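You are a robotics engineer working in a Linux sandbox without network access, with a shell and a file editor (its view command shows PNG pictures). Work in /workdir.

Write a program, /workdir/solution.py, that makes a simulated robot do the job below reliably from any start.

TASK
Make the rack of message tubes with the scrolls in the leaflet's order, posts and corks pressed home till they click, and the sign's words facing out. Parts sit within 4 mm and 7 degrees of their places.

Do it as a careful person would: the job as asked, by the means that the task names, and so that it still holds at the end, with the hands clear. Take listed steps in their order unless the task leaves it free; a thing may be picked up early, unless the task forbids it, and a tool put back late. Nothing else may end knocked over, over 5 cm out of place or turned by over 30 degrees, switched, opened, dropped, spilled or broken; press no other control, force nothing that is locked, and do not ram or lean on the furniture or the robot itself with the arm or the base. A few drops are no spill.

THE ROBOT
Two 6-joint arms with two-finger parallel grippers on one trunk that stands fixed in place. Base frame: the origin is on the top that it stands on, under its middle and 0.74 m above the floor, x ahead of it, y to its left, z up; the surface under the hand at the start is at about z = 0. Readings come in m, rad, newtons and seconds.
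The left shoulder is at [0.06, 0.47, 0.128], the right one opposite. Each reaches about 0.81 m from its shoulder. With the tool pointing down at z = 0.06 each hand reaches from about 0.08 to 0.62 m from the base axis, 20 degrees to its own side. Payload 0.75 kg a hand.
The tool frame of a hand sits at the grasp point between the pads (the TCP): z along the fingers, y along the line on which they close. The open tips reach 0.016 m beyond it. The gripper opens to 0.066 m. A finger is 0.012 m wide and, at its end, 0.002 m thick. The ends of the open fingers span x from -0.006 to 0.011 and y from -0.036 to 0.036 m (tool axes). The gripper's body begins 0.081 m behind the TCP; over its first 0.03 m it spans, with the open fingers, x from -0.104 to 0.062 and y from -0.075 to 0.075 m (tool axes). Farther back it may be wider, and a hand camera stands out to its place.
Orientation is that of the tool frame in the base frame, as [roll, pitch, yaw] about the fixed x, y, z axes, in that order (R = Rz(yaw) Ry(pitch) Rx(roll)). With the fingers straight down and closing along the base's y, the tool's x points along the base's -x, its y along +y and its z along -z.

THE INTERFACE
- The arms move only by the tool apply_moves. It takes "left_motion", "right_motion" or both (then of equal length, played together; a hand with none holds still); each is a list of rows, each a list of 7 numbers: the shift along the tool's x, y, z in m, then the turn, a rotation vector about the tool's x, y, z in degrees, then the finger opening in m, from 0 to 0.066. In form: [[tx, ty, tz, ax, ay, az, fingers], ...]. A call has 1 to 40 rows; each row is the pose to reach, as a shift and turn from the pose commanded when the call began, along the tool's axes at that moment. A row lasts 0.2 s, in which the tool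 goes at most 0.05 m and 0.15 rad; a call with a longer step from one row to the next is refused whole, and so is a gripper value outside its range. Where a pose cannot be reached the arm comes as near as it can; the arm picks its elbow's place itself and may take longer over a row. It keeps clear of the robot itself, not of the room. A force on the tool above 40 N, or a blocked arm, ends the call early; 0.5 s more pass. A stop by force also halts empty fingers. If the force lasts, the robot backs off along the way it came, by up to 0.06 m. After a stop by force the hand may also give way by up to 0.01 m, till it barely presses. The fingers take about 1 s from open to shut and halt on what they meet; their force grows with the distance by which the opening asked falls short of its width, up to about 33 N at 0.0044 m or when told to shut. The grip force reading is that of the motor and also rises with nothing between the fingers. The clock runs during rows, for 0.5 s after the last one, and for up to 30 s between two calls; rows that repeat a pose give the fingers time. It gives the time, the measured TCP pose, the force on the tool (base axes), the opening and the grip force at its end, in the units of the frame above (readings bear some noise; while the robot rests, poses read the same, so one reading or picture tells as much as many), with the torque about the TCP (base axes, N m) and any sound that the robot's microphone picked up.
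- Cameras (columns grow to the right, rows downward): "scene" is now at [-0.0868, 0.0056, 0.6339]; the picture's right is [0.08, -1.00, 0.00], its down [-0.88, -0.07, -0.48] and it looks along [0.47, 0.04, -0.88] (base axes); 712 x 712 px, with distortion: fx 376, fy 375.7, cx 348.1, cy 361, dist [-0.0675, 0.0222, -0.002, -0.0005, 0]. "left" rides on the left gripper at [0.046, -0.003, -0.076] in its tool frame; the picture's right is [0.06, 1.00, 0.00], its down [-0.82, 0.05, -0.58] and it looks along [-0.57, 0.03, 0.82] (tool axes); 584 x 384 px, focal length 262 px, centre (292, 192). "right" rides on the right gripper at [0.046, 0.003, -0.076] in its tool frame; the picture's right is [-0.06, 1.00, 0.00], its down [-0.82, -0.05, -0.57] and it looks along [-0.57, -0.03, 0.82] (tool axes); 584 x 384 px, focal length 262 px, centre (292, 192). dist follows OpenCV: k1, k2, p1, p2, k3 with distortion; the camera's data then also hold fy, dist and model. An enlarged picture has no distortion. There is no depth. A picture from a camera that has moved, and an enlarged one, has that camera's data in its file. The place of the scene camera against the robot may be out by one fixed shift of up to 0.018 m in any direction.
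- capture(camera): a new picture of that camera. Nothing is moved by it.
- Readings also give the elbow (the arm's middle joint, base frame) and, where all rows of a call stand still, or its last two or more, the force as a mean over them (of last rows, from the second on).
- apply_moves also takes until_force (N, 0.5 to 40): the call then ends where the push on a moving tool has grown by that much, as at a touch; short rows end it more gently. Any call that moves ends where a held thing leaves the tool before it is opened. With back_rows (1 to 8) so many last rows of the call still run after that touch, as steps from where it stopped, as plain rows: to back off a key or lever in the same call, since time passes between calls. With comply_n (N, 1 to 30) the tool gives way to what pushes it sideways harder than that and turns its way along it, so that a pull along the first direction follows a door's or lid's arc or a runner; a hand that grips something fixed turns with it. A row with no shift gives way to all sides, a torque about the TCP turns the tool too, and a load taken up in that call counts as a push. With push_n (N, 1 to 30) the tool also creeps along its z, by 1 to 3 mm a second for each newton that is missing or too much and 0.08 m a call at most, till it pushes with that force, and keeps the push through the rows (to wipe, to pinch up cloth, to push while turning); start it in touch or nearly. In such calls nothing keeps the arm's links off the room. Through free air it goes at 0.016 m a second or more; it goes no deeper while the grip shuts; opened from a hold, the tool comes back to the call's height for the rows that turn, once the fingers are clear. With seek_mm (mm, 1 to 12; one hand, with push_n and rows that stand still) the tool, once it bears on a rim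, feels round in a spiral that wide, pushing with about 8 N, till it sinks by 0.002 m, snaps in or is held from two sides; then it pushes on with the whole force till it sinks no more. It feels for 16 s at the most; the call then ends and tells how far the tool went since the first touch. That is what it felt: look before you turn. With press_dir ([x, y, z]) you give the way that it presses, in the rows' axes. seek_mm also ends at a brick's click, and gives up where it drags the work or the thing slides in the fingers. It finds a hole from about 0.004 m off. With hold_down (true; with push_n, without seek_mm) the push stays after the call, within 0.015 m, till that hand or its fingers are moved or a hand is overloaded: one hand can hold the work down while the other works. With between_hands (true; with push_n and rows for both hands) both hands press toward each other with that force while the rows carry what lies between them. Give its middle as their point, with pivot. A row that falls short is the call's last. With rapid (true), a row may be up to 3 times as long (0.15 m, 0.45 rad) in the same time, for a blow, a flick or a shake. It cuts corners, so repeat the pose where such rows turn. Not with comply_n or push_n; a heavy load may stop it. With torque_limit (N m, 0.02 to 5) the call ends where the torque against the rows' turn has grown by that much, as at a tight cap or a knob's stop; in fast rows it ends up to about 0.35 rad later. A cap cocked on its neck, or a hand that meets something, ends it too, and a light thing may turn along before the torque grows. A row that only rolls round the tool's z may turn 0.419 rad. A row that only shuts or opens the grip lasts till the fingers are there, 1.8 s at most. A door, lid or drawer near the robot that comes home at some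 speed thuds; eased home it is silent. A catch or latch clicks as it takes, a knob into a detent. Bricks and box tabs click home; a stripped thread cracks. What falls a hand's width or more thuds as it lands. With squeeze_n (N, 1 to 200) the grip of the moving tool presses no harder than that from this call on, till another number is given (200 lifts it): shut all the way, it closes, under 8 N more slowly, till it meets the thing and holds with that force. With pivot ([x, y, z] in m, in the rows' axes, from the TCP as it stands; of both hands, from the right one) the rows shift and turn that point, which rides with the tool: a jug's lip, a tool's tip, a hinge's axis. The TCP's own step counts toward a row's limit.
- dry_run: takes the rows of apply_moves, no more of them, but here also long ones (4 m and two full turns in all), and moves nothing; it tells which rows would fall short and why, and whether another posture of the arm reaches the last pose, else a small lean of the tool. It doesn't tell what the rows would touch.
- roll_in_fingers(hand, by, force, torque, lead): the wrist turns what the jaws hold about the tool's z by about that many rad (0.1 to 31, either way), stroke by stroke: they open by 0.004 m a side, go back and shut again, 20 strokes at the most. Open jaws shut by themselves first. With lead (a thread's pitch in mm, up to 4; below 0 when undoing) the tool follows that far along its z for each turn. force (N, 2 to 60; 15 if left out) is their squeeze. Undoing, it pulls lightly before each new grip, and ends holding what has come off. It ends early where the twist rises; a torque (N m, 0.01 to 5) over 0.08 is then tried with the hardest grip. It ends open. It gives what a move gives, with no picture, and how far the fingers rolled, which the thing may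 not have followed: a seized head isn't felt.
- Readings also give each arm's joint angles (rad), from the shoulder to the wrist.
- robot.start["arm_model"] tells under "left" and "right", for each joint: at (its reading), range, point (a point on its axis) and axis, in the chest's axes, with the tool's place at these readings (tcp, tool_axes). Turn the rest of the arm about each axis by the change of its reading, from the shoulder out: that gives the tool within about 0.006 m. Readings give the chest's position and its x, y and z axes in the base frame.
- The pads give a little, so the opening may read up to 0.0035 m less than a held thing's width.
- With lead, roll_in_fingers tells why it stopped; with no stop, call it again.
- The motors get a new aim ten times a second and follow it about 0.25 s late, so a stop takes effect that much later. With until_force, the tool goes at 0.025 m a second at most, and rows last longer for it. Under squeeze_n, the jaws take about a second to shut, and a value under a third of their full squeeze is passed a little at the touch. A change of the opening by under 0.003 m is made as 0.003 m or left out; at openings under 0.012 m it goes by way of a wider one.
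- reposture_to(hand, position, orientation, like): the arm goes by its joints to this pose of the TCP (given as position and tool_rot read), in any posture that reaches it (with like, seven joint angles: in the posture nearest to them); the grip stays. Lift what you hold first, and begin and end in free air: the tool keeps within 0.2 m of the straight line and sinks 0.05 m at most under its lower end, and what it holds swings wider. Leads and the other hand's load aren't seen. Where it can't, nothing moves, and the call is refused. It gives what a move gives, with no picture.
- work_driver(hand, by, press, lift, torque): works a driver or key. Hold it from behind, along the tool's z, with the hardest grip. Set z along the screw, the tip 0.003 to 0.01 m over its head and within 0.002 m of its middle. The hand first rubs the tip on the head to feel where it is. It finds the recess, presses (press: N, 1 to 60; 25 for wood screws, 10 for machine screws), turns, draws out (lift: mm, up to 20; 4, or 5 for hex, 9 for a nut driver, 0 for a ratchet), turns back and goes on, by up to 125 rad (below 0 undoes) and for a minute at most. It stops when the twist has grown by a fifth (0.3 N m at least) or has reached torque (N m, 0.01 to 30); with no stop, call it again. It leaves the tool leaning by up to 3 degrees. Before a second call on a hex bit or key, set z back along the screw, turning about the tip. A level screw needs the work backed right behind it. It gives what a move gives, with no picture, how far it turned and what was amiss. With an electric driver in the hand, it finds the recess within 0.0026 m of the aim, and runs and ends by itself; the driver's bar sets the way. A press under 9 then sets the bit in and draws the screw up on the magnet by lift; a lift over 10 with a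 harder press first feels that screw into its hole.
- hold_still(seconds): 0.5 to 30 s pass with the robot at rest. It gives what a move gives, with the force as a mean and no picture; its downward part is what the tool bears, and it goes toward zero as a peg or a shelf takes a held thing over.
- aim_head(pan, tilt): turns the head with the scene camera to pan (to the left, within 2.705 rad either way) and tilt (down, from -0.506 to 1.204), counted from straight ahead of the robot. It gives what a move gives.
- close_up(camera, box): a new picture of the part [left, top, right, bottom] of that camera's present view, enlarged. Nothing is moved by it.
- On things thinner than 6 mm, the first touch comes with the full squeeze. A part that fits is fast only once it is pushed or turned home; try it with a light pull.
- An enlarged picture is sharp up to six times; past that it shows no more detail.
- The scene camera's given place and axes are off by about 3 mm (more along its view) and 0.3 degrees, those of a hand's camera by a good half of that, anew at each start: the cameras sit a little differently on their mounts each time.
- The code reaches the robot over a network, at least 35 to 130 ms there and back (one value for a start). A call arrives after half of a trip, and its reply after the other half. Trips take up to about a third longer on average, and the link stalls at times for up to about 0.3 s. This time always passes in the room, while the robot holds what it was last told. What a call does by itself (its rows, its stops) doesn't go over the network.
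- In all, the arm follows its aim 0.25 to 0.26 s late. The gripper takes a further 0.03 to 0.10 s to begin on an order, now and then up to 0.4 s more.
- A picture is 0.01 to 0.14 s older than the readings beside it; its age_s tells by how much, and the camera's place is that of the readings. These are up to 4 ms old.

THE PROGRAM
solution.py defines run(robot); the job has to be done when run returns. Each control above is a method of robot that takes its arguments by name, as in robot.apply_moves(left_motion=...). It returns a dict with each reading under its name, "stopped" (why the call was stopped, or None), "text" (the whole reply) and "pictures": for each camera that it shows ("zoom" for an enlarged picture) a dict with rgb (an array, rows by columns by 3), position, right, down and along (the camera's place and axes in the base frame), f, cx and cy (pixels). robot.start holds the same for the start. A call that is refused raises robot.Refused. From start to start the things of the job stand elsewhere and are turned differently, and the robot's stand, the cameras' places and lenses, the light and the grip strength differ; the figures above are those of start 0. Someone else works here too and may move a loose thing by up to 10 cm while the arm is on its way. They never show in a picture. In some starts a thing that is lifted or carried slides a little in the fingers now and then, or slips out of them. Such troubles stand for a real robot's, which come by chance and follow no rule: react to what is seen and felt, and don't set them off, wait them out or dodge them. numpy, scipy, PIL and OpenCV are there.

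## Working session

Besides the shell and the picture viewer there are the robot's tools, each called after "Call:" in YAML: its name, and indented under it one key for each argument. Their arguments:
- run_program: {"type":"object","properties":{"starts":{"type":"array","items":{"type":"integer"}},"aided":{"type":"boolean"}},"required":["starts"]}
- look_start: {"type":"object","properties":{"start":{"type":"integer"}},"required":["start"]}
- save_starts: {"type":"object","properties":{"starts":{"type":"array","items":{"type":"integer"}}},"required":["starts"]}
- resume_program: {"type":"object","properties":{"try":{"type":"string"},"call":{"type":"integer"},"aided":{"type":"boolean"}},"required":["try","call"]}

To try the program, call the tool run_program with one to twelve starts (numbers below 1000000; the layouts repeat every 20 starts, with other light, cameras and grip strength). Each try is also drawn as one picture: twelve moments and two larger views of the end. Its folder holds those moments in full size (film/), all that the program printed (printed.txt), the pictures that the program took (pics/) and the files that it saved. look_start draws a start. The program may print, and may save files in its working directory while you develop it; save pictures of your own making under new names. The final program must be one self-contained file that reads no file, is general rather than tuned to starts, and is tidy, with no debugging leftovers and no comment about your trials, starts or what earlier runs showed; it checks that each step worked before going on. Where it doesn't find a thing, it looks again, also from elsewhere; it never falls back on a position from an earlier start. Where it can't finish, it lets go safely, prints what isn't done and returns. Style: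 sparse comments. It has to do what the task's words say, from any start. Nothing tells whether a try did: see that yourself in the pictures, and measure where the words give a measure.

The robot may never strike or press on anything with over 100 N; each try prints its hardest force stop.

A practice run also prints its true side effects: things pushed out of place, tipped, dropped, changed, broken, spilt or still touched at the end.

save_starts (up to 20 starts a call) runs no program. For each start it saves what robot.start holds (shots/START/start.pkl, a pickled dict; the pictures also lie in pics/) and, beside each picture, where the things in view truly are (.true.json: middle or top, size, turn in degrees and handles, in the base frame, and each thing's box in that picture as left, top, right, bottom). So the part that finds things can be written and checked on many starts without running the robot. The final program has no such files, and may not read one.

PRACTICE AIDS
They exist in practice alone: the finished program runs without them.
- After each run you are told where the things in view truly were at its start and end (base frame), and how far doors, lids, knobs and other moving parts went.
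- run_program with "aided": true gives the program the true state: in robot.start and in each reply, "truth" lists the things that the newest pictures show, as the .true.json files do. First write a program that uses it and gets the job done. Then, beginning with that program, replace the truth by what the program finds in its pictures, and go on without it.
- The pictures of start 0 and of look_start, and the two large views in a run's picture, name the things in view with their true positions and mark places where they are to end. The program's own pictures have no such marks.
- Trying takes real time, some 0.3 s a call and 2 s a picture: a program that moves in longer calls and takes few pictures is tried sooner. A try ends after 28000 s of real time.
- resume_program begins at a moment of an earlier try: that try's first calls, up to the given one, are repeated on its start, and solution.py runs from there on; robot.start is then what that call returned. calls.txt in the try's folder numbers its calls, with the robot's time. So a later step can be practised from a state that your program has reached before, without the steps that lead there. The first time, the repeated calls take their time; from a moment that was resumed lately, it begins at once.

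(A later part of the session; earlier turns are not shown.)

View /workdir/v/a.png

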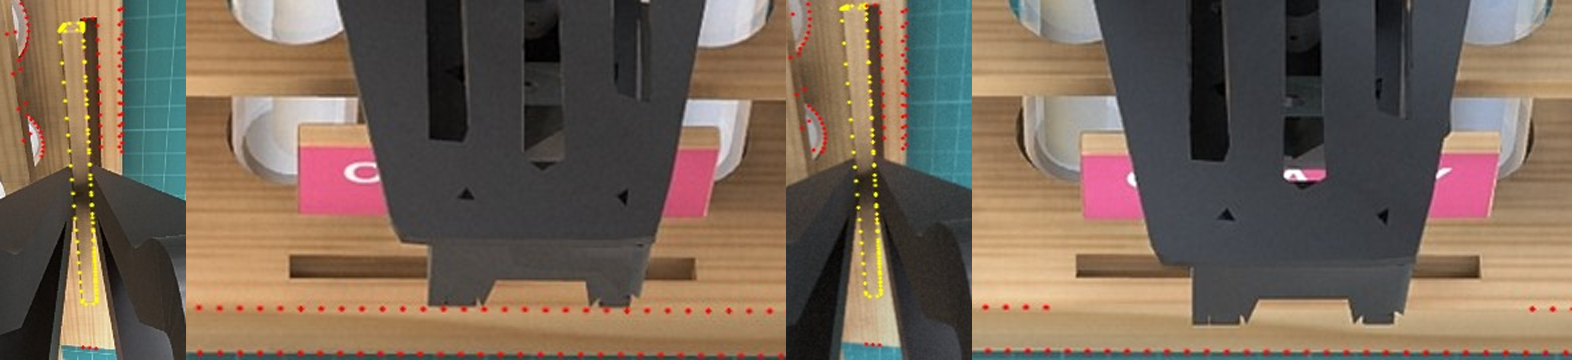

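```bash
cd /workdir; wc -l src/*.py; cat src/i_job.py
```

```text
  120 src/a_geometry.py
  169 src/b_things.py
  218 src/c_view.py
  333 src/d_find.py
  272 src/e_arm.py
  173 src/f_plan.py
  220 src/g_site.py
  198 src/h_hands.py
  346 src/i_job.py
 2049 total
# ---------------------------------------------------------------- the steps

SCROLL_DEPTH, SIGN_LEAN = 0.042, 9 * DEG
# How much it matters that the hand is upright.
CARE = {'post': 5, 'plate': 3, 'tube': 2, 'scroll': 1, 'cork': 5, 'sign': 3}
# A part that is off by more than this is gripped anew.
AMISS = {'post': 0.007, 'plate': 0.004, 'tube': 0.004, 'scroll': 0.004, 'cork': 0.007, 'sign': 0.003}


def leaning(pose, angle, height=0.0):
    """The pose tipped toward the robot, about its point at that height."""
    return pose @ frame(UP * height, turn(1, -angle)) @ frame(-UP * height)


def approach(site, kind, y):
    """The last pose in which such a part is held."""
    if kind == 'scroll':
        return lifted(site.place('tube', y), 0.085 - SCROLL_DEPTH)
    if kind == 'sign':
        return leaning(lifted(site.place('sign'), SLOT_DEPTH), SIGN_LEAN)
    return site.place(kind, y)


def see_rack(site, views):
    base = site.base
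    base.pose = levelled(base.pose, MAT_TOP)
    if (refit(base, views, site.things, weights([0.003, 0.003, 0.0004], [0.002, 0.002, 0.015]), 0.005) < 0.45
            and refit(base, views, site.things, weights([0.01, 0.01, 0.0004], [0.002, 0.002, 0.06]), 0.016) < 0.3):
        raise Setback('the base is not where it was')


def see_tube(site, views, y):
    """The pose of the mouth of the tube in that pocket; tubes lean a little."""
    tube = site.mounted('tube', y)
    tube.pose = site.place('tube', y)
    pivot = tube.pose @ frame([0, 0, 0.027])
    refit(tube, views, site.things, prior_about(tube, pivot, [0.0008, 0.0008, 0.0006], [0.025, 0.025, 0.01]), 0.004)
    return tube.pose @ frame([0, 0, tube.length])


def offer(site, arm, pose, gap):
    """Holds the part over its place, and measures both it and the rack."""
    views = bring(site, arm, pose, gap, CARE[arm.held.kind], [site.base])
    see_rack(site, views)
    return views


def spiral(spread, looks, pecks):
    """For each look, the shifts at which to feel for an opening."""
    k = np.arange(looks * pecks)
    return (spread * np.sqrt(k) * [np.cos(2.4 * k), np.sin(2.4 * k)]).T.reshape(looks, pecks, 2)


def enter(arm, mouth, depth, shifts, run_up=1.0):
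    """Pecks about the pose at which the held thing meets its opening, till it goes in by that depth."""
    foot = arm.held.seat
    mouth = alike(arm.held.kind, mouth, arm.held.pose)
    bias = np.zeros(6)
    # Pecks that stop short of the opening show where the joints come to rest.
    for gain in (0.7, 0.4) if run_up else ():
        arm.peck(lifted(nudged(mouth, -bias), 0.004) @ inv(foot), run_up)
        bias += gain * offset(arm.held.pose, mouth) * [1, 1, 0, 0, 0, 1]
    for k, shift in enumerate(np.pad(shifts, ((0, 0), (0, 4)))):
        arm.peck(lifted(nudged(mouth, shift - bias), -0.003) @ inv(foot), run_up)
        short = arm.sink(lifted(mouth, -depth) @ inv(foot), foot[:3, 3], 3.0)
        if short < 0.0015:
            return True
        if short > depth + 0.005:
            break
        bias += 0.25 * (offset(arm.held.pose, mouth) - shift) * [1, 1, 0, 0, 0, 1]
    return False


def press(arm, about, track, forces, floor=0.0):
    """Pushes down ever harder, till the part clicks or the point that pushes has slipped under the floor."""
    for force in forces:
        if arm.robot.clicked or (arm.pose @ np.r_[about, 1])[2] < floor:
            break
        try:
            arm.bear(force, about, track)
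        except Setback:
            if arm.lost:
                raise


def tamp(site, thing, y):
    """Presses on the part's top with shut fingers."""
    pokes = pokes_for(thing.kind)
    cost, tools = site.space(thing).rate(site.arms, thing, thing.pose, pokes, 8)
    if not np.isfinite(cost).any():
        raise Setback('no room to press the %s' % thing.kind)
    a, h = np.unravel_index(cost.argmin(), cost.shape)
    arm, tool, tip = site.arms[a], tools[a, h], carry(pokes[h], thing.length * UP[None])[0]
    arm.opening = OPENING[thing.kind]
    come_over(site, arm, tool)
    arm.line(lifted(tool, 0.02))
    before = thing.at(z=thing.length)
    see_thing(site, arm, thing)
    tool = frame(thing.at(z=thing.length) - before) @ tool
    arm.grip(0.001)
    arm.peck(lifted(tool, 0.001))
    arm.sink(lifted(tool, -0.010), tip, 2.0)
    if abs(arm.error(tool, tip)[2]) < 0.008:
        press(arm, tip, arm.pose, (8, 13, 16, 19, 22, 26), site.place(thing.kind, y)[2, 3] + thing.length - 0.005)
    arm.relax()
    rise(site, arm)
    arm.grip(OPENING[thing.kind])


def snap_in(site, arm, mouth, shifts, forces):
    """Sets a post or cork on its opening and presses on it; false where it didn't find the opening."""
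    site.robot.heard = ''
    try:
        if enter(arm, mouth, 0.006, shifts):
            foot, entered = arm.held.seat[:3, 3], arm.pose
            press(arm, foot, holding(arm, mouth), forces)
            # The wrist yields sideways under the push; left so, it would drag the base along.
            arm.line(lifted(entered, -arm.error(entered, foot)[2]))
        elif not site.robot.clicked:
            return False
    except Setback:
        if not site.robot.clicked:
            raise
    let_go(site, arm, site.base, mouth @ frame([0, 0, -0.007]))
    return True


def mount_post(site, arm, y):
    for shifts in spiral(0.0004, 7, 2):
        offer(site, arm, site.place('post', y), 0.028)
        if snap_in(site, arm, lifted(site.place('post', y), 0.010), shifts, (4, 9, 14, 17)):
            return
    raise Setback("the post didn't go over its stud")


def mount_plate(site, arm, y):
    for shifts in spiral(0.0003, 5, 5):
        offer(site, arm, site.place('plate'), 0.022)
        if enter(arm, lifted(site.place('plate'), 0.010), 0.009, shifts):
            return let_go(site, arm, site.base, site.place('plate'))
    raise Setback("the plate didn't go over the pins")


def mount_tube(site, arm, y):
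    through = SEAT_HEIGHT['plate'] + 0.006 - TUBE_SEAT
    for shifts in spiral(0.0005, 5, 2):
        offer(site, arm, site.place('tube', y), through + 0.016)
        if enter(arm, lifted(site.place('tube', y), through), 0.006, shifts):
            arm.line(holding(arm, lifted(site.place('tube', y), POCKET_DEPTH + 0.008)), 0.008)
            return seat_tube(site, arm, y)
    raise Setback("the tube didn't go through the plate")


def seat_tube(site, arm, y):
    """Finds the pocket for a tube that is through the plate. It is not drawn back, as it might take the plate along."""
    for shifts in spiral(0.0008, 4, 2):
        if enter(arm, lifted(site.place('tube', y), POCKET_DEPTH), POCKET_DEPTH - 0.001, shifts, run_up=0):
            break
        arm.relax()
        see_rack(site, see_hold(site, arm, site.base))
    arm.sink(lifted(arm.pose, -0.006), np.zeros(3), 2.0)
    let_go(site, arm, site.base, site.place('tube', y))


def mount_scroll(site, arm, y):
    for shifts in spiral(0.0007, 5, 2):
        mouth = see_tube(site, offer(site, arm, approach(site, 'scroll', y), SCROLL_DEPTH + 0.025), y)
        if enter(arm, mouth, 0.006, shifts):
            deep = holding(arm, mouth @ frame([0, 0, -SCROLL_DEPTH]))
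            arm.line(deep, 0.008)
            if abs(arm.error(deep, np.zeros(3))[2]) < 0.006:
                return let_go(site, arm, site.base, site.place('scroll', y))
    raise Setback("the scroll didn't go into its tube")


def mount_cork(site, arm, y):
    for shifts in spiral(0.0004, 5, 3):
        mouth = see_tube(site, offer(site, arm, site.place('cork', y), 0.035), y)
        if snap_in(site, arm, mouth, shifts, (4, 7)):
            return
    raise Setback("the cork didn't go into its tube")


def mount_sign(site, arm, y):
    """The hand fits beside the plate only if it leans, so the sign goes in aslant and is then righted."""
    for shifts in spiral(0.0003, 5, 4):
        offer(site, arm, approach(site, 'sign', y), 0.018)
        if enter(arm, approach(site, 'sign', y), 0.004, shifts * [1, 2.5], run_up=0.5):
            return seat_sign(site, arm, y)
    raise Setback("the sign didn't go into its slot")


def seat_sign(site, arm, y):
    """Slides the sign to and fro, as one end may be on the slot's rim; then the near finger nudges it upright."""
    sign, place = arm.held, site.place('sign', y)
    felt = frame([*(sign.at()[:2] - place[:2, 3]), 0]) @ place
    for slide in (0.003, -0.003, 0):
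        arm.line(holding(arm, leaning(felt @ frame([0, slide, 0.002]), 0.9 * SIGN_LEAN)), 0.002)
        arm.sink(lifted(arm.pose, -0.007), sign.seat[:3, 3], 4.0)
    arm.relax()
    arm.grip(OPENING['sign'])
    slack = arm.opening / 2 - sign.radius
    arm.line(holding(arm, leaning(felt @ frame([slack - 0.0005, 0, 0.001]), 22 * DEG, 0.0245)), 0.002)
    let_go(site, arm, site.base, place)


MOUNT = {'post': mount_post, 'plate': mount_plate, 'tube': mount_tube, 'scroll': mount_scroll, 'cork': mount_cork,
         'sign': mount_sign}
RESEAT = {'tube': seat_tube, 'sign': seat_sign}


def inspect(site, part, y):
    """Whether the part is to be seen at its place, and by how much it stands proud or askew there."""
    views = site.watch(part, site.base)
    see_rack(site, views)
    part.pose = place = site.place(part.kind, y)

    def colour(kind, *axes):
        return views[-1].sample(likeness(views[-1], kind), views[-1].project(carry(place, lattice(*axes))))

    if part.kind == 'sign':
        face = colour('sign', [-0.0025], [-0.036, 0.036], np.arange(-0.01, 0.045, 0.0005)).reshape(2, -1).sum(1) * 0.0005
        part.pose = leaning(lifted(place, np.ptp(face) / 2), SIGN_LEAN)
        return face.min() > 0.012, max(2 * np.ptp(face), *abs(face - (part.length - SLOT_DEPTH + 0.001)))
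    play = 0.003 if part.kind == 'scroll' else 0.001
    prior = prior_about(part, place, [play, play, 0.005], [0.05, 0.05, 0.01])
    there = refit(part, views, site.things, prior, 0.008) > enough(part, 0.44)
    if part.kind == 'cork' and views[-1].sees(part.at(z=part.length)):
        there = colour('wood', *[[-0.005, 0, 0.005]] * 2, [part.length + 0.002]).mean() > 0.25
    return there, part.at()[2] - place[2, 3]


def install(site, kind, y, hue=None):
    """Mounts a part, and works on it till it is seen to be seated or heard to click."""
    for round_ in range(4):
        if not site.mounted(kind, y):
            MOUNT[kind](site, fetch(site, kind, hue, approach(site, kind, y), CARE[kind]), y)
        part, snaps = site.mounted(kind, y), kind in ('post', 'cork')
        if snaps and site.robot.clicked:
            break
        there, proud = inspect(site, part, y)
        if not there or proud > AMISS[kind]:
            withdraw(site)
            there, proud = inspect(site, part, y)
        if not there:
            site.forget(part)
            raise Setback('the %s has left its place' % kind)
        if proud > AMISS[kind]:
            part.rest_on(None, part.pose)
            _, found, arm, hold, _ = plan(site, [part], approach(site, kind, y))
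            if found and kind in RESEAT:
                pick(site, arm, part, hold)
                RESEAT[kind](site, arm, y)
        elif not snaps:
            break
        elif round_ < 3:
            tamp(site, part, y)
        elif abs(proud) < 0.0015:
            print('no click was heard, but the %s looks seated' % kind)
            break
    else:
        raise Setback("the %s isn't seated" % kind)
    part.pose = site.place(kind, y)
    if kind in ('post', 'plate'):
        site.base.riders.append(part)


def clear_behind(site):
    """Brings forward the parts that the finished rack would put out of reach."""
    if site.attempt > 3:
        return
    for arm in site.arms:
        if arm.held:
            move(site, [arm.held], None) or set_aside(site, arm)
    for thing in site.loose('tube') + site.loose('cork'):
        others = site.loose('tube') + site.loose('cork')
        if site.space(*others, ahead=True).rate(site.arms, thing, thing.pose, holds_for(thing.kind))[0].min() > 3:
            move(site, [thing], None)


def withdraw(site):
    """Takes the hands out of the work, with what they still hold."""
    for arm in site.arms:
        if not arm.parked:
            arm.relax(6)
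            if arm.lost:
                site.forget(arm.held)
                arm.held = None
            if not arm.held and arm.opening < arm.width:
                arm.grip(min(WIDE_OPEN, arm.width + 0.008))
            rise(site, arm)
            site.park(arm)
            arm.reset()


def persist(site, action, *arguments):
    """Tries the action till it works, looking at everything anew after each setback."""
    site.mishaps = []
    for site.attempt in range(6):
        try:
            if site.attempt:
                withdraw(site)
                site.survey()
            return action(site, *arguments)
        except (Setback, ValueError) as why:
            print('setback:', why)
            site.mishaps += [arm.pose for arm in site.arms if not arm.parked]
    raise Trouble('too many setbacks')


def steps(site):
    yield Site.survey,
    yield from ((install, 'post', y) for y in STUDS)
    yield clear_behind,
    yield install, 'plate', 0.0
    yield from ((install, 'tube', y) for y in POCKETS[::-1])
    yield from ((install, 'scroll', y, hue) for y, hue in zip(POCKETS, site.hues))
    yield from ((install, 'cork', y) for y in POCKETS)
    yield install, 'sign', 0.0


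def retire(site):
    """Leaves the hands empty and clear of the work."""
    for _ in range(3):
        try:
            withdraw(site)
            for arm in site.arms:
                if arm.held:
                    set_aside(site, arm)
                    site.park(arm)
            return
        except Setback as why:
            print('setback:', why)


def run(robot):
    site, to_mount = Site(robot), dict(PARTS)
    try:
        site.orient()
        for action, *arguments in steps(site):
            persist(site, action, *arguments)
            if action is install:
                to_mount[arguments[0]] -= 1
    except (Trouble, Setback) as why:
        print('not done: %s; still to mount: %s' % (why, ', '.join('%d x %s' % (n, k) for k, n in to_mount.items() if n)))
    retire(site)
```

```bash
cd /workdir; cat src/e_arm.py; cat src/h_hands.py
```

```text
# ---------------------------------------------------------------- the arms

UPPER_ARM, FOREARM, HAND, CRANK = 0.30594, 0.300, 0.1998, 0.1974
JOINT_LOW = np.array([-2.9, -1.7, 0.55, -1.35, 0.25, -2.9])
JOINT_HIGH = np.array([2.9, 1.15, 2.95, 1.35, 2.1, 2.9])
JOINT_STIFFNESS = np.array([43, 265, 227, 10, 37, 10.4])
# By how much a joint trails its aim: from friction, and for each metre of the hand's lever.
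JOINT_FRICTION = np.array([3.7, 9.5, 6.1, 2.5, 4.9, 5.6]) * 1e-3
JOINT_SAG = np.array([0, 47, 22, 140, 48, 0]) * 1e-3
SHOULDER = np.eye(6)[1]
RUN_UP = np.array([7, 0, 0, 12, 0, 12]) * 1e-3
FINGER_TIP, WIDE_OPEN = 0.016, 0.066
GRIPPER_BODY = np.vstack([
    lattice(np.linspace(-0.032, 0.032, 5), np.linspace(-0.075, 0.075, 11), [-0.078]),
    lattice([-0.032, 0.032], np.linspace(-0.075, 0.075, 7), [-0.105]),
    lattice([0.046, 0.062], [-0.015, 0, 0.015], [-0.078, -0.100]),
    lattice(np.linspace(-0.104, -0.050, 4), [-0.024, 0, 0.024], [-0.088]),
    lattice([-0.115], [-0.024, 0, 0.024], [-0.110, -0.135]),
    lattice([-0.04, 0, 0.04], [-0.04, 0, 0.04], [-0.14, -0.18, -0.22])])
# Spread of the errors in the joint readings, the shoulder's place, and the camera's place and turn.
CALIBRATION_PRIOR = weights([0.015] * 3, [0.05] * 3, [0.008] * 3, [0.002] * 3, [0.005] * 3)
VIEW_NOISE = inv(weights([0.0002] * 3, [0.0007] * 3))


def forward(q):
    waist = turn(2, q[..., 0])
    R = waist @ turn(1, q[..., 1] + q[..., 2])
    wrist = (waist @ turn(1, q[..., 1] + CRANK))[..., 2] * UPPER_ARM + R[..., 2] * FOREARM
    R = R @ turn(2, q[..., 3]) @ turn(1, q[..., 4]) @ turn(2, q[..., 5])
    return frame(wrist + R[..., 2] * HAND, R)


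def inverse(T):
    w = T[..., :3, 3] - T[..., :3, 2] * HAND
    waist, out = np.arctan2(w[..., 1], w[..., 0]), norm(w[..., :2], axis=-1)
    bend = np.arccos(np.clip(((w ** 2).sum(-1) - UPPER_ARM ** 2 - FOREARM ** 2) / (2 * UPPER_ARM * FOREARM), -1, 1))
    upper = np.arctan2(out, w[..., 2]) - np.arctan2(FOREARM * np.sin(bend), UPPER_ARM + FOREARM * np.cos(bend))
    R = np.swapaxes(turn(2, waist) @ turn(1, upper + bend), -1, -2) @ T[..., :3, :3]
    return np.stack([waist, upper - CRANK, bend + CRANK, np.arctan2(R[..., 1, 2], R[..., 0, 2]),
                     np.arccos(np.clip(R[..., 2, 2], -1, 1)), np.arctan2(R[..., 2, 1], -R[..., 2, 0])], -1)


def jacobian(q, about):
    return offset(forward(q + np.eye(6) * 1e-5) @ frame(about), forward(q) @ frame(about)).T / 1e-5


def lead(q, ways):
    """How far the aim runs ahead of joints that move the given ways (-1 to 1)."""
    sag = -JOINT_SAG * jacobian(q, [0, 0, -0.12])[2]
    return ways * (JOINT_FRICTION + 0.4 * abs(sag)) - sag


def pointing(azimuth, tilt=0.0, roll=0.0):
    return turn(2, azimuth) @ turn(1, np.pi - tilt) @ turn(2, roll)


def finger_points(opening, side):
    points = []
    for back in (0, 0.004, 0.009, 0.015, 0.022, 0.030, 0.040, 0.052, 0.066, 0.078):
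        k = min(back / 0.066, 1)
        xs = np.linspace(-0.004 - 0.025 * k, 0.010 + 0.018 * k, 3 + int(3 * k))
        points.append(lattice(xs, side * (opening / 2 + np.array([0, 0.002 + 0.024 * k])), [FINGER_TIP - back]))
    return np.vstack(points)


def gripper_points(opening):
    """Points on the gripper's skin, and the room that each should keep."""
    points = np.vstack([finger_points(opening, -1), finger_points(opening, 1), GRIPPER_BODY])
    return points, np.clip((FINGER_TIP - points[:, 2]) * 0.06, 0, 0.012)


class Link:
    """The robot's controls; keeps what the microphone picks up."""

    def __init__(self, robot):
        self.robot, self.start, self.heard = robot, robot.start, ''

    def __call__(self, control, **arguments):
        try:
            reply = getattr(self.robot, control)(**arguments)
        except self.robot.Refused as why:
            raise Setback(str(why))
        self.heard += str(reply.get('heard') or '')
        return reply

    @property
    def clicked(self):
        return 'snap' in self.heard


class Arm:
    def __init__(self, robot, side):
        self.robot, self.side, self.sign = robot, side, 1 if side == 'left' else -1
        self.stand = frame([0.06, 0.47 * self.sign, 0.128])
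        self.origin = np.eye(4)
        self.errors, self.covariance, self.views = np.zeros(15), inv(CALIBRATION_PRIOR), []
        self.opening, self.held = WIDE_OPEN, None
        self.read(robot.start)
        self.aim = self.joints
        self.mount = inv(self.stand @ forward(self.joints)) @ stated_pose(robot.start['pictures'][side])
        self.rest = inverse(frame([0.19, -0.02 * self.sign, 0.172], pointing(0)))

    def read(self, reply):
        R = Rotation.from_euler('xyz', reply[self.side + '_tool_rot']).as_matrix()
        self.joints = inverse(inv(self.stand) @ frame(reply[self.side + '_position'], R))
        self.width = reply[self.side + '_gripper_width']

    def tool(self, q, errors=None):
        errors = self.errors if errors is None else errors
        return frame(errors[6:9]) @ self.origin @ self.stand @ forward(q + errors[:6])

    def camera(self, q, errors):
        return self.tool(q, errors) @ frame(errors[9:12]) @ self.mount @ frame(R=rot(errors[12:]))

    def joints_for(self, T):
        return inverse(inv(frame(self.errors[6:9]) @ self.origin @ self.stand) @ T) - self.errors[:6]

    @property
    def pose(self):
        return self.tool(self.joints)

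    @property
    def shoulder(self):
        return (self.origin @ self.stand)[:3, 3] + self.errors[6:9]

    @property
    def lost(self):
        """Whether the fingers have shut on nothing where they held a thing."""
        return self.held is not None and self.width < 1.1 * self.held.radius

    @property
    def parked(self):
        return self.aim is self.rest

    def off_wall(self, q):
        """Whether the elbow keeps off the wall at the table's right end."""
        return self.shoulder[1] + 0.3 * np.sin(q[..., 0]) * np.sin(q[..., 1]) > 0.062 - TABLE_END

    def reaches(self, q):
        return ((q > JOINT_LOW) & (q < JOINT_HIGH)).all(-1) & self.off_wall(q)

    def reset(self):
        """Goes to the resting pose, after which the commanded pose is known."""
        T = self.stand @ forward(self.rest)
        self.read(self.robot('reposture_to', hand=self.side, position=T[:3, 3].tolist(),
                             orientation=Rotation.from_matrix(T[:3, :3]).as_euler('xyz').tolist()))
        self.aim = self.rest

    def play(self, aims, **options):
        """One row for each set of joints."""
        for first in range(0, len(aims), 40):
            chunk = np.array(aims[first:first + 40])
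            steps = offset(inv(forward(self.aim)) @ forward(chunk), np.eye(4))
            rows = np.c_[steps[:, :3], steps[:, 3:] / DEG, np.full(len(chunk), self.opening)]
            reply = self.robot('apply_moves', **{self.side + '_motion': rows.tolist()}, **options)
            self.read(reply)
            self.aim = self.joints if reply['stopped'] else chunk[-1]
            if reply['stopped']:
                raise Setback(reply['stopped'])

    def sweep(self, vias, step=0.035):
        """Moves the aim through the sets of joints, in rows no longer than the step."""
        aims, last = [], self.aim
        for q in vias:
            poses = forward(np.linspace(last, q, 9))
            travel = offset(poses[1:], poses[:-1])
            n = 8 * max(norm(travel[:, :3], axis=1).max() / step, norm(travel[:, 3:], axis=1).max() / 0.13)
            aims += list(np.linspace(last, q, int(n) + 2)[1:])
            last = q
        self.play(aims)

    def follow(self, path, step):
        """Takes the joints along the path, with the aim leading each by its slack."""
        aims, ways = [], np.zeros(6)
        for a, b in zip(path, path[1:]):
            before, ways = ways, np.clip(ways + (b - a) / 0.004, -1, 1)
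            aims += [a + lead(a, ways)] * (not aims or bool(abs(ways - before).max() > 0.7)) + [b + lead(b, ways)]
        self.sweep(aims, step)

    def line(self, goal, step=0.012):
        change = offset(goal, self.pose)
        n = int(max(norm(change[:3]) / step, norm(change[3:]) / 0.08)) + 1
        path = self.joints_for(nudged(self.pose, np.outer(np.arange(n + 1) / n, change)))
        if abs(np.diff(path, axis=0)).max() > 0.5:
            raise NoRoom('the %s arm has no straight way there' % self.side)
        self.follow(path, 2 * step)

    def peck(self, goal, run_up=1.0):
        """Rises and comes down on the goal. Joints stick in small steps, so the idle ones take a run-up."""
        top, half, near, end = self.joints_for(lifted(goal, np.array([0.011, 0.007, 0.0035, 0])))
        start = top - np.where(end < top, -1, 1) * RUN_UP * run_up
        up = self.joints_for(lifted(self.pose, max(0.001, goal[2, 3] + 0.010 - self.pose[2, 3])))
        self.follow([self.joints, up, start, half, half, near, end], 0.03)

    def error(self, goal, about):
        return offset(goal @ frame(about), self.pose @ frame(about))

    def motion(self, about):
        """How a point of the tool shifts and turns with each joint."""
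        return np.kron(np.eye(2), self.origin[:3, :3]) @ jacobian(self.joints + self.errors[:6], about)

    @property
    def push(self):
        """The downward force that the shoulder has beyond its friction."""
        beyond = (self.aim - self.joints - lead(self.joints, 1))[1]
        return beyond * JOINT_STIFFNESS[1] / norm(forward(self.joints)[:2, 3])

    def sink(self, goal, about, force=4.0):
        """Lowers the tool by the shoulder; gives how far above the goal it was held up."""
        for _ in range(25):
            left = -self.error(goal, about)[2]
            if left < 0.0006 or self.push > force:
                break
            slack = max(0, (self.joints + lead(self.joints, 0.8) - self.aim)[1])
            self.play([self.aim + SHOULDER * (slack - min(0.8 * left + 0.0002, 0.004) / self.motion(about)[2, 1])])
        return left

    def bear(self, force, about, track):
        """Has a point of the tool push down with that force, on the upright through the track pose."""
        q = self.joints_for(lifted(track, -self.error(track, about)[2]))
        self.sweep([q + lead(q, SHOULDER) - force * self.motion(about)[2] / JOINT_STIFFNESS], 0.008)

    def relax(self, rows=1):
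        """Stops pushing."""
        self.play([self.joints + lead(self.joints, 0.3 * SHOULDER)] * rows)

    def grip(self, opening, **options):
        self.opening = opening
        self.play([self.aim], **options)

    def forearm(self):
        """Points about the forearm, in the tool frame."""
        back = (turn(2, self.joints[3]) @ turn(1, self.joints[4]) @ turn(2, self.joints[5]))[2]
        return np.vstack([lattice(*[[-0.035, 0.035]] * 3) - HAND * UP - length * back for length in (0, 0.22)])

    def mask(self, view, body=False):
        parts = [finger_points(self.width + 0.002, side) for side in (-1, 1)] + [GRIPPER_BODY, self.forearm()] * body
        clear = np.ones_like(view.free)
        for points in parts:
            view.blot(clear, carry(self.pose, points))
        view.free = view.free * cv2.erode(clear, np.ones((7, 7)))

    def look(self, things, wide=False):
        """A picture by the hand's camera; where it shows the mat well, it also refines the calibration."""
        picture = self.robot('capture', camera=self.side)['pictures'][self.side]
        q = self.joints = inverse(inv(self.stand) @ stated_pose(picture) @ inv(self.mount))
        view = View(picture, self.camera(q, self.errors))
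        self.mask(view)
        J = np.stack([offset(self.camera(q, self.errors + e * 1e-5), view.pose) for e in np.eye(15)], 1) / 1e-5
        spread = J @ self.covariance @ J.T + 9 * VIEW_NOISE
        if np.trace(spread[3:, 3:]) > 0.012 ** 2:
            view.match_mat(spread, things)
            wide = True
        info = view.locate(spread + wide * inv(weights([0.004] * 3, [0.008] * 3)), things, (12, 6, 3) * wide)
        view.located = info is not None
        if view.located:
            self.views.append((q, view.pose, np.linalg.cholesky(inv(inv(info + np.eye(6)) + VIEW_NOISE))))
            self.calibrate()
        view.pose = self.camera(q, self.errors)
        return view

    def calibrate(self):
        q, seen, root = (np.array(a) for a in zip(*self.views))

        def misfit(errors):
            return np.einsum('ni,nij->nj', offset(self.camera(q, errors), seen), root).ravel()

        for scale in (300.0, 20.0, 4.0):
            self.errors, info = solve(misfit, CALIBRATION_PRIOR / scale ** 2, scale, self.errors, 2)
        self.covariance = inv(info * scale ** 2 + CALIBRATION_PRIOR)


# ---------------------------------------------------------------- handling

SQUEEZE = {'post': 200, 'tube': 22, 'cork': 200, 'scroll': 10, 'plate': 200, 'sign': 22}


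def rise(site, arm):
    """Lifts the hand straight up till it clears the parts."""
    hover = site.space(arm.held).hover(arm.pose, lowest(arm.held) if arm.held else 1.0)
    steps = lifted(arm.pose, np.linspace(0.01, hover[2, 3] - arm.pose[2, 3], 12))
    within = arm.joints_for(steps)[:, 2] > 0.4
    arm.line(steps[max(within.sum() - 1, 0)])


def come_over(site, arm, tool):
    low = lowest(arm.held, tool @ arm.held.seat) if arm.held else 1.0
    joints = arm.joints_for(site.space(arm.held).hover(tool, low))
    site.travel(arm, joints + lead(joints, -0.5 * SHOULDER))


def tool_for(site, arm, thing, pose, hold, care=1.0):
    cost, tools = site.space(thing).rate([arm], thing, pose, hold[None], care)
    if not np.isfinite(cost).all():
        raise NoRoom('no room for the %s hand with the %s' % (arm.side, thing.kind))
    return tools[0, 0]


def alike(kind, pose, near):
    """Of the poses that look like this one, the one turned most like the near one."""
    R = near[:3, :3].T @ pose[:3, :3]
    spin = np.arctan2(R[0, 1] - R[1, 0], R[0, 0] + R[1, 1])
    return pose @ frame(R=turn(2, spin if kind in ROUND else np.pi * round(spin / np.pi)))


def see_hold(site, arm, *also):
    """Measures how the thing sits in the fingers, as it may have slid; gives the views."""
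    thing = arm.held
    views = site.watch(thing, *also)
    open_views = [views[0].unmasked()] + views[1:]
    pads = arm.pose @ frame([PAD_X, 0, GRIP_POINT[thing.kind][1]])
    best = refit(thing, open_views, [], prior_about(thing, pads, [0.001, 0.0015, 0.001], [0.01, 0.015, 0.01]), 0.004)
    firm = pose = thing.pose

    def slide(fitting):
        return fitting(thing, open_views, [], prior_about(thing, pads, [0.005, 0.001, 0.005], [0.015, 0.15, 0.015]), 0.012)

    for pitch in (0, -0.4, 0.4, -0.8, 0.8):
        thing.pose = pads @ frame(R=turn(1, pitch)) @ inv(pads) @ firm
        slid = slide(refit)
        if slid > best + (0.1 if pitch else 0.06):
            best, pose = slid, thing.pose
        if best > enough(thing, 0.55):
            break
    thing.pose = pose
    if thing.kind in UNLIKE_ENDS and slide(refit_ends) and thing.pose[:3, 2] @ pose[:3, 2] < 0:
        raise NoRoom('the %s is held the wrong way round' % thing.kind)
    thing.pose = pose
    return views


def see_thing(site, arm, thing):
    """A close look at a thing that is to be gripped; it may turn out to rest in another way."""
    views = site.watch(thing) if thing.kind in ROUND and not thing.bearer else [arm.look(site.things)]
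    if thing.bearer:
        prior = prior_about(thing, thing.pose, [0.002, 0.002, 0.001], [0.06, 0.06, 0.01])
        borne_out = refit(thing, views, site.things, prior, 0.007)
    else:
        borne_out = refit_ends(thing, views[:1], site.things, rest_prior(thing), 0.007)
    if len(views) > 1 and borne_out < enough(thing, 0.6):
        others = [t for t in site.things + site.stands if t is not thing]
        for rival in find(views, thing.kind, 1, thing.middle[:2] + [[-0.025], [0.025]], others, thing.hue):
            if rival.edge > max(enough(thing, 0.5), support(thing, views, others) + 0.08):
                thing.pose, borne_out = rival.pose, rival.edge
    if borne_out < enough(thing, 0.5 if thing.doubtful else 0.4):
        if thing.bearer is not site.base:
            site.forget(thing)
        raise Setback('the %s is not where it was' % thing.kind)
    thing.doubtful = False


def pick(site, arm, thing, hold):
    """Takes hold of the thing, unless a close look calls for another plan."""
    about = np.array([PAD_X, 0, GRIP_POINT[thing.kind][1]])
    tool = tool_for(site, arm, thing, thing.pose, hold)
    top, expected = carry(thing.pose, thing.corners())[:, 2].max(), thing.pose
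    arm.opening = OPENING[thing.kind]
    come_over(site, arm, tool)
    arm.line(lifted(tool, top + 0.035 - tool[2, 3]))
    see_thing(site, arm, thing)
    if expected[:3, 2] @ thing.pose[:3, 2] < 0.9 or norm(expected[:3, 3] - thing.at()) > 0.015:
        raise NoRoom('the %s lies otherwise than it seemed' % thing.kind)
    tool = tool_for(site, arm, thing, thing.pose, hold)
    arm.line(lifted(tool, top + 0.024 - tool[2, 3]))
    arm.line(lifted(tool, 0.002), 0.008)
    if arm.sink(tool, about) > 0.003:
        raise Setback('the fingers met something above the %s' % thing.kind)
    arm.grip(0, squeeze_n=SQUEEZE[thing.kind])
    if not -0.0045 < arm.width - 2 * thing.radius < 0.002:
        raise Setback('the fingers missed the %s' % thing.kind)
    arm.held = thing
    thing.rest_on(arm, tool @ hold)
    up_to_pads = frame(UP * carry(inv(hold), about[None])[0])
    grip = thing.seat @ up_to_pads
    pitch = Rotation.from_matrix(grip[:3, :3] @ hold[:3, :3].T).as_rotvec()[1]
    thing.seat = frame(grip[:3, 3] * [1, 0, 1], turn(1, pitch) @ hold[:3, :3]) @ inv(up_to_pads)


def bring(site, arm, pose, gap, care=1.0, also=()):
    """Carries the held thing to the gap above the pose; gives two views of it there."""
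    thing = arm.held
    tool = tool_for(site, arm, thing, pose, thing.seat, care)
    if norm(arm.error(tool, thing.seat[:3, 3]) * [1, 1, 0, 0.05, 0.05, 0.05]) > 0.012:
        if lowest(thing) < site.space(thing).clear - 0.01:
            rise(site, arm)
        come_over(site, arm, tool)
    elif lowest(thing) < lowest(thing, pose) + gap - 0.008:
        arm.line(lifted(arm.pose, lowest(thing, pose) + gap - lowest(thing)))
    arm.line(lifted(tool, gap))
    return see_hold(site, arm, *also)


def holding(arm, pose):
    """The tool pose, near the present one, that has the held thing at the pose."""
    return alike(arm.held.kind, pose, arm.held.pose) @ inv(arm.held.seat)


def let_go(site, arm, bearer, pose):
    thing, arm.held = arm.held, None
    thing.rest_on(bearer, pose)
    arm.relax()
    arm.grip(OPENING[thing.kind])
    rise(site, arm)


def put_down(site, arm, pose):
    thing = arm.held
    bring(site, arm, pose, 0.022)
    tool, about = holding(arm, pose), thing.seat[:3, 3]
    arm.line(lifted(tool, 0.003), 0.008)
    arm.sink(lifted(tool, -0.004), about, 2.0)
    let_go(site, arm, None, frame([*(thing.at()[:2] - pose[:2, 3]), 0]) @ pose)


def move(site, things, goal, care=1.0, regrip=False):
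    """Gets one of the things into a hand that can take it to the goal, putting it down on the way where needed.

    With no goal it is stood at a free spot. Gives the hand, or None where there is no way.
    """
    for _ in range(8):
        _, thing, arm, hold, pose = plan(site, things, goal, care, regrip and things[0].bearer in site.arms)
        if thing is None:
            return None
        try:
            if not arm.held:
                pick(site, arm, thing, hold)
                rise(site, arm)
            things, regrip = [thing], False
            if pose is not goal:
                put_down(site, arm, pose)
            if pose is goal or goal is None and thing.standing:
                return arm
        except NoRoom:
            rise(site, arm)
    return None


def fetch(site, kind, hue, goal, care):
    """Gets such a part into a hand, after taking away its neighbours if they hem it in."""
    for _ in range(4):
        things = ([arm.held for arm in site.arms if arm.held]
                  or [t for t in site.loose(kind, hue) if norm(t.middle[:2] - goal[:2, 3]) < 0.025] or site.loose(kind, hue))
        if not things:
            raise Setback('no %s is to be seen' % kind)
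        arm = things[0].kind == kind and move(site, things, goal, care, site.attempt > 1)
        if arm:
            return arm
        busy = [arm for arm in site.arms if arm.held]
        if busy:
            set_aside(site, busy[0])
        elif not things[0].bearer:
            if kind == 'scroll':
                things[0].pose = things[0].pose @ FLIPS[kind]
            near = [t for t in site.things if t.kind in ROUND and not t.bearer and t is not things[0]]
            near = sorted((norm(t.middle - things[0].middle), i, t) for i, t in enumerate(near))
            any(move(site, [t], None) for distance, _, t in near if distance < 0.1)
    raise Setback("the %s can't be gripped as it is needed" % kind)


def set_aside(site, arm):
    """Puts what the hand holds on a free spot, turned as it is."""
    thing = arm.held
    for spot, _ in site.space(thing).spots(12):
        try:
            return put_down(site, arm, frame(spot - [*thing.middle[:2], lowest(thing)]) @ thing.pose)
        except NoRoom:
            continue
    raise Setback('there is no place to put the %s down' % thing.kind)
```

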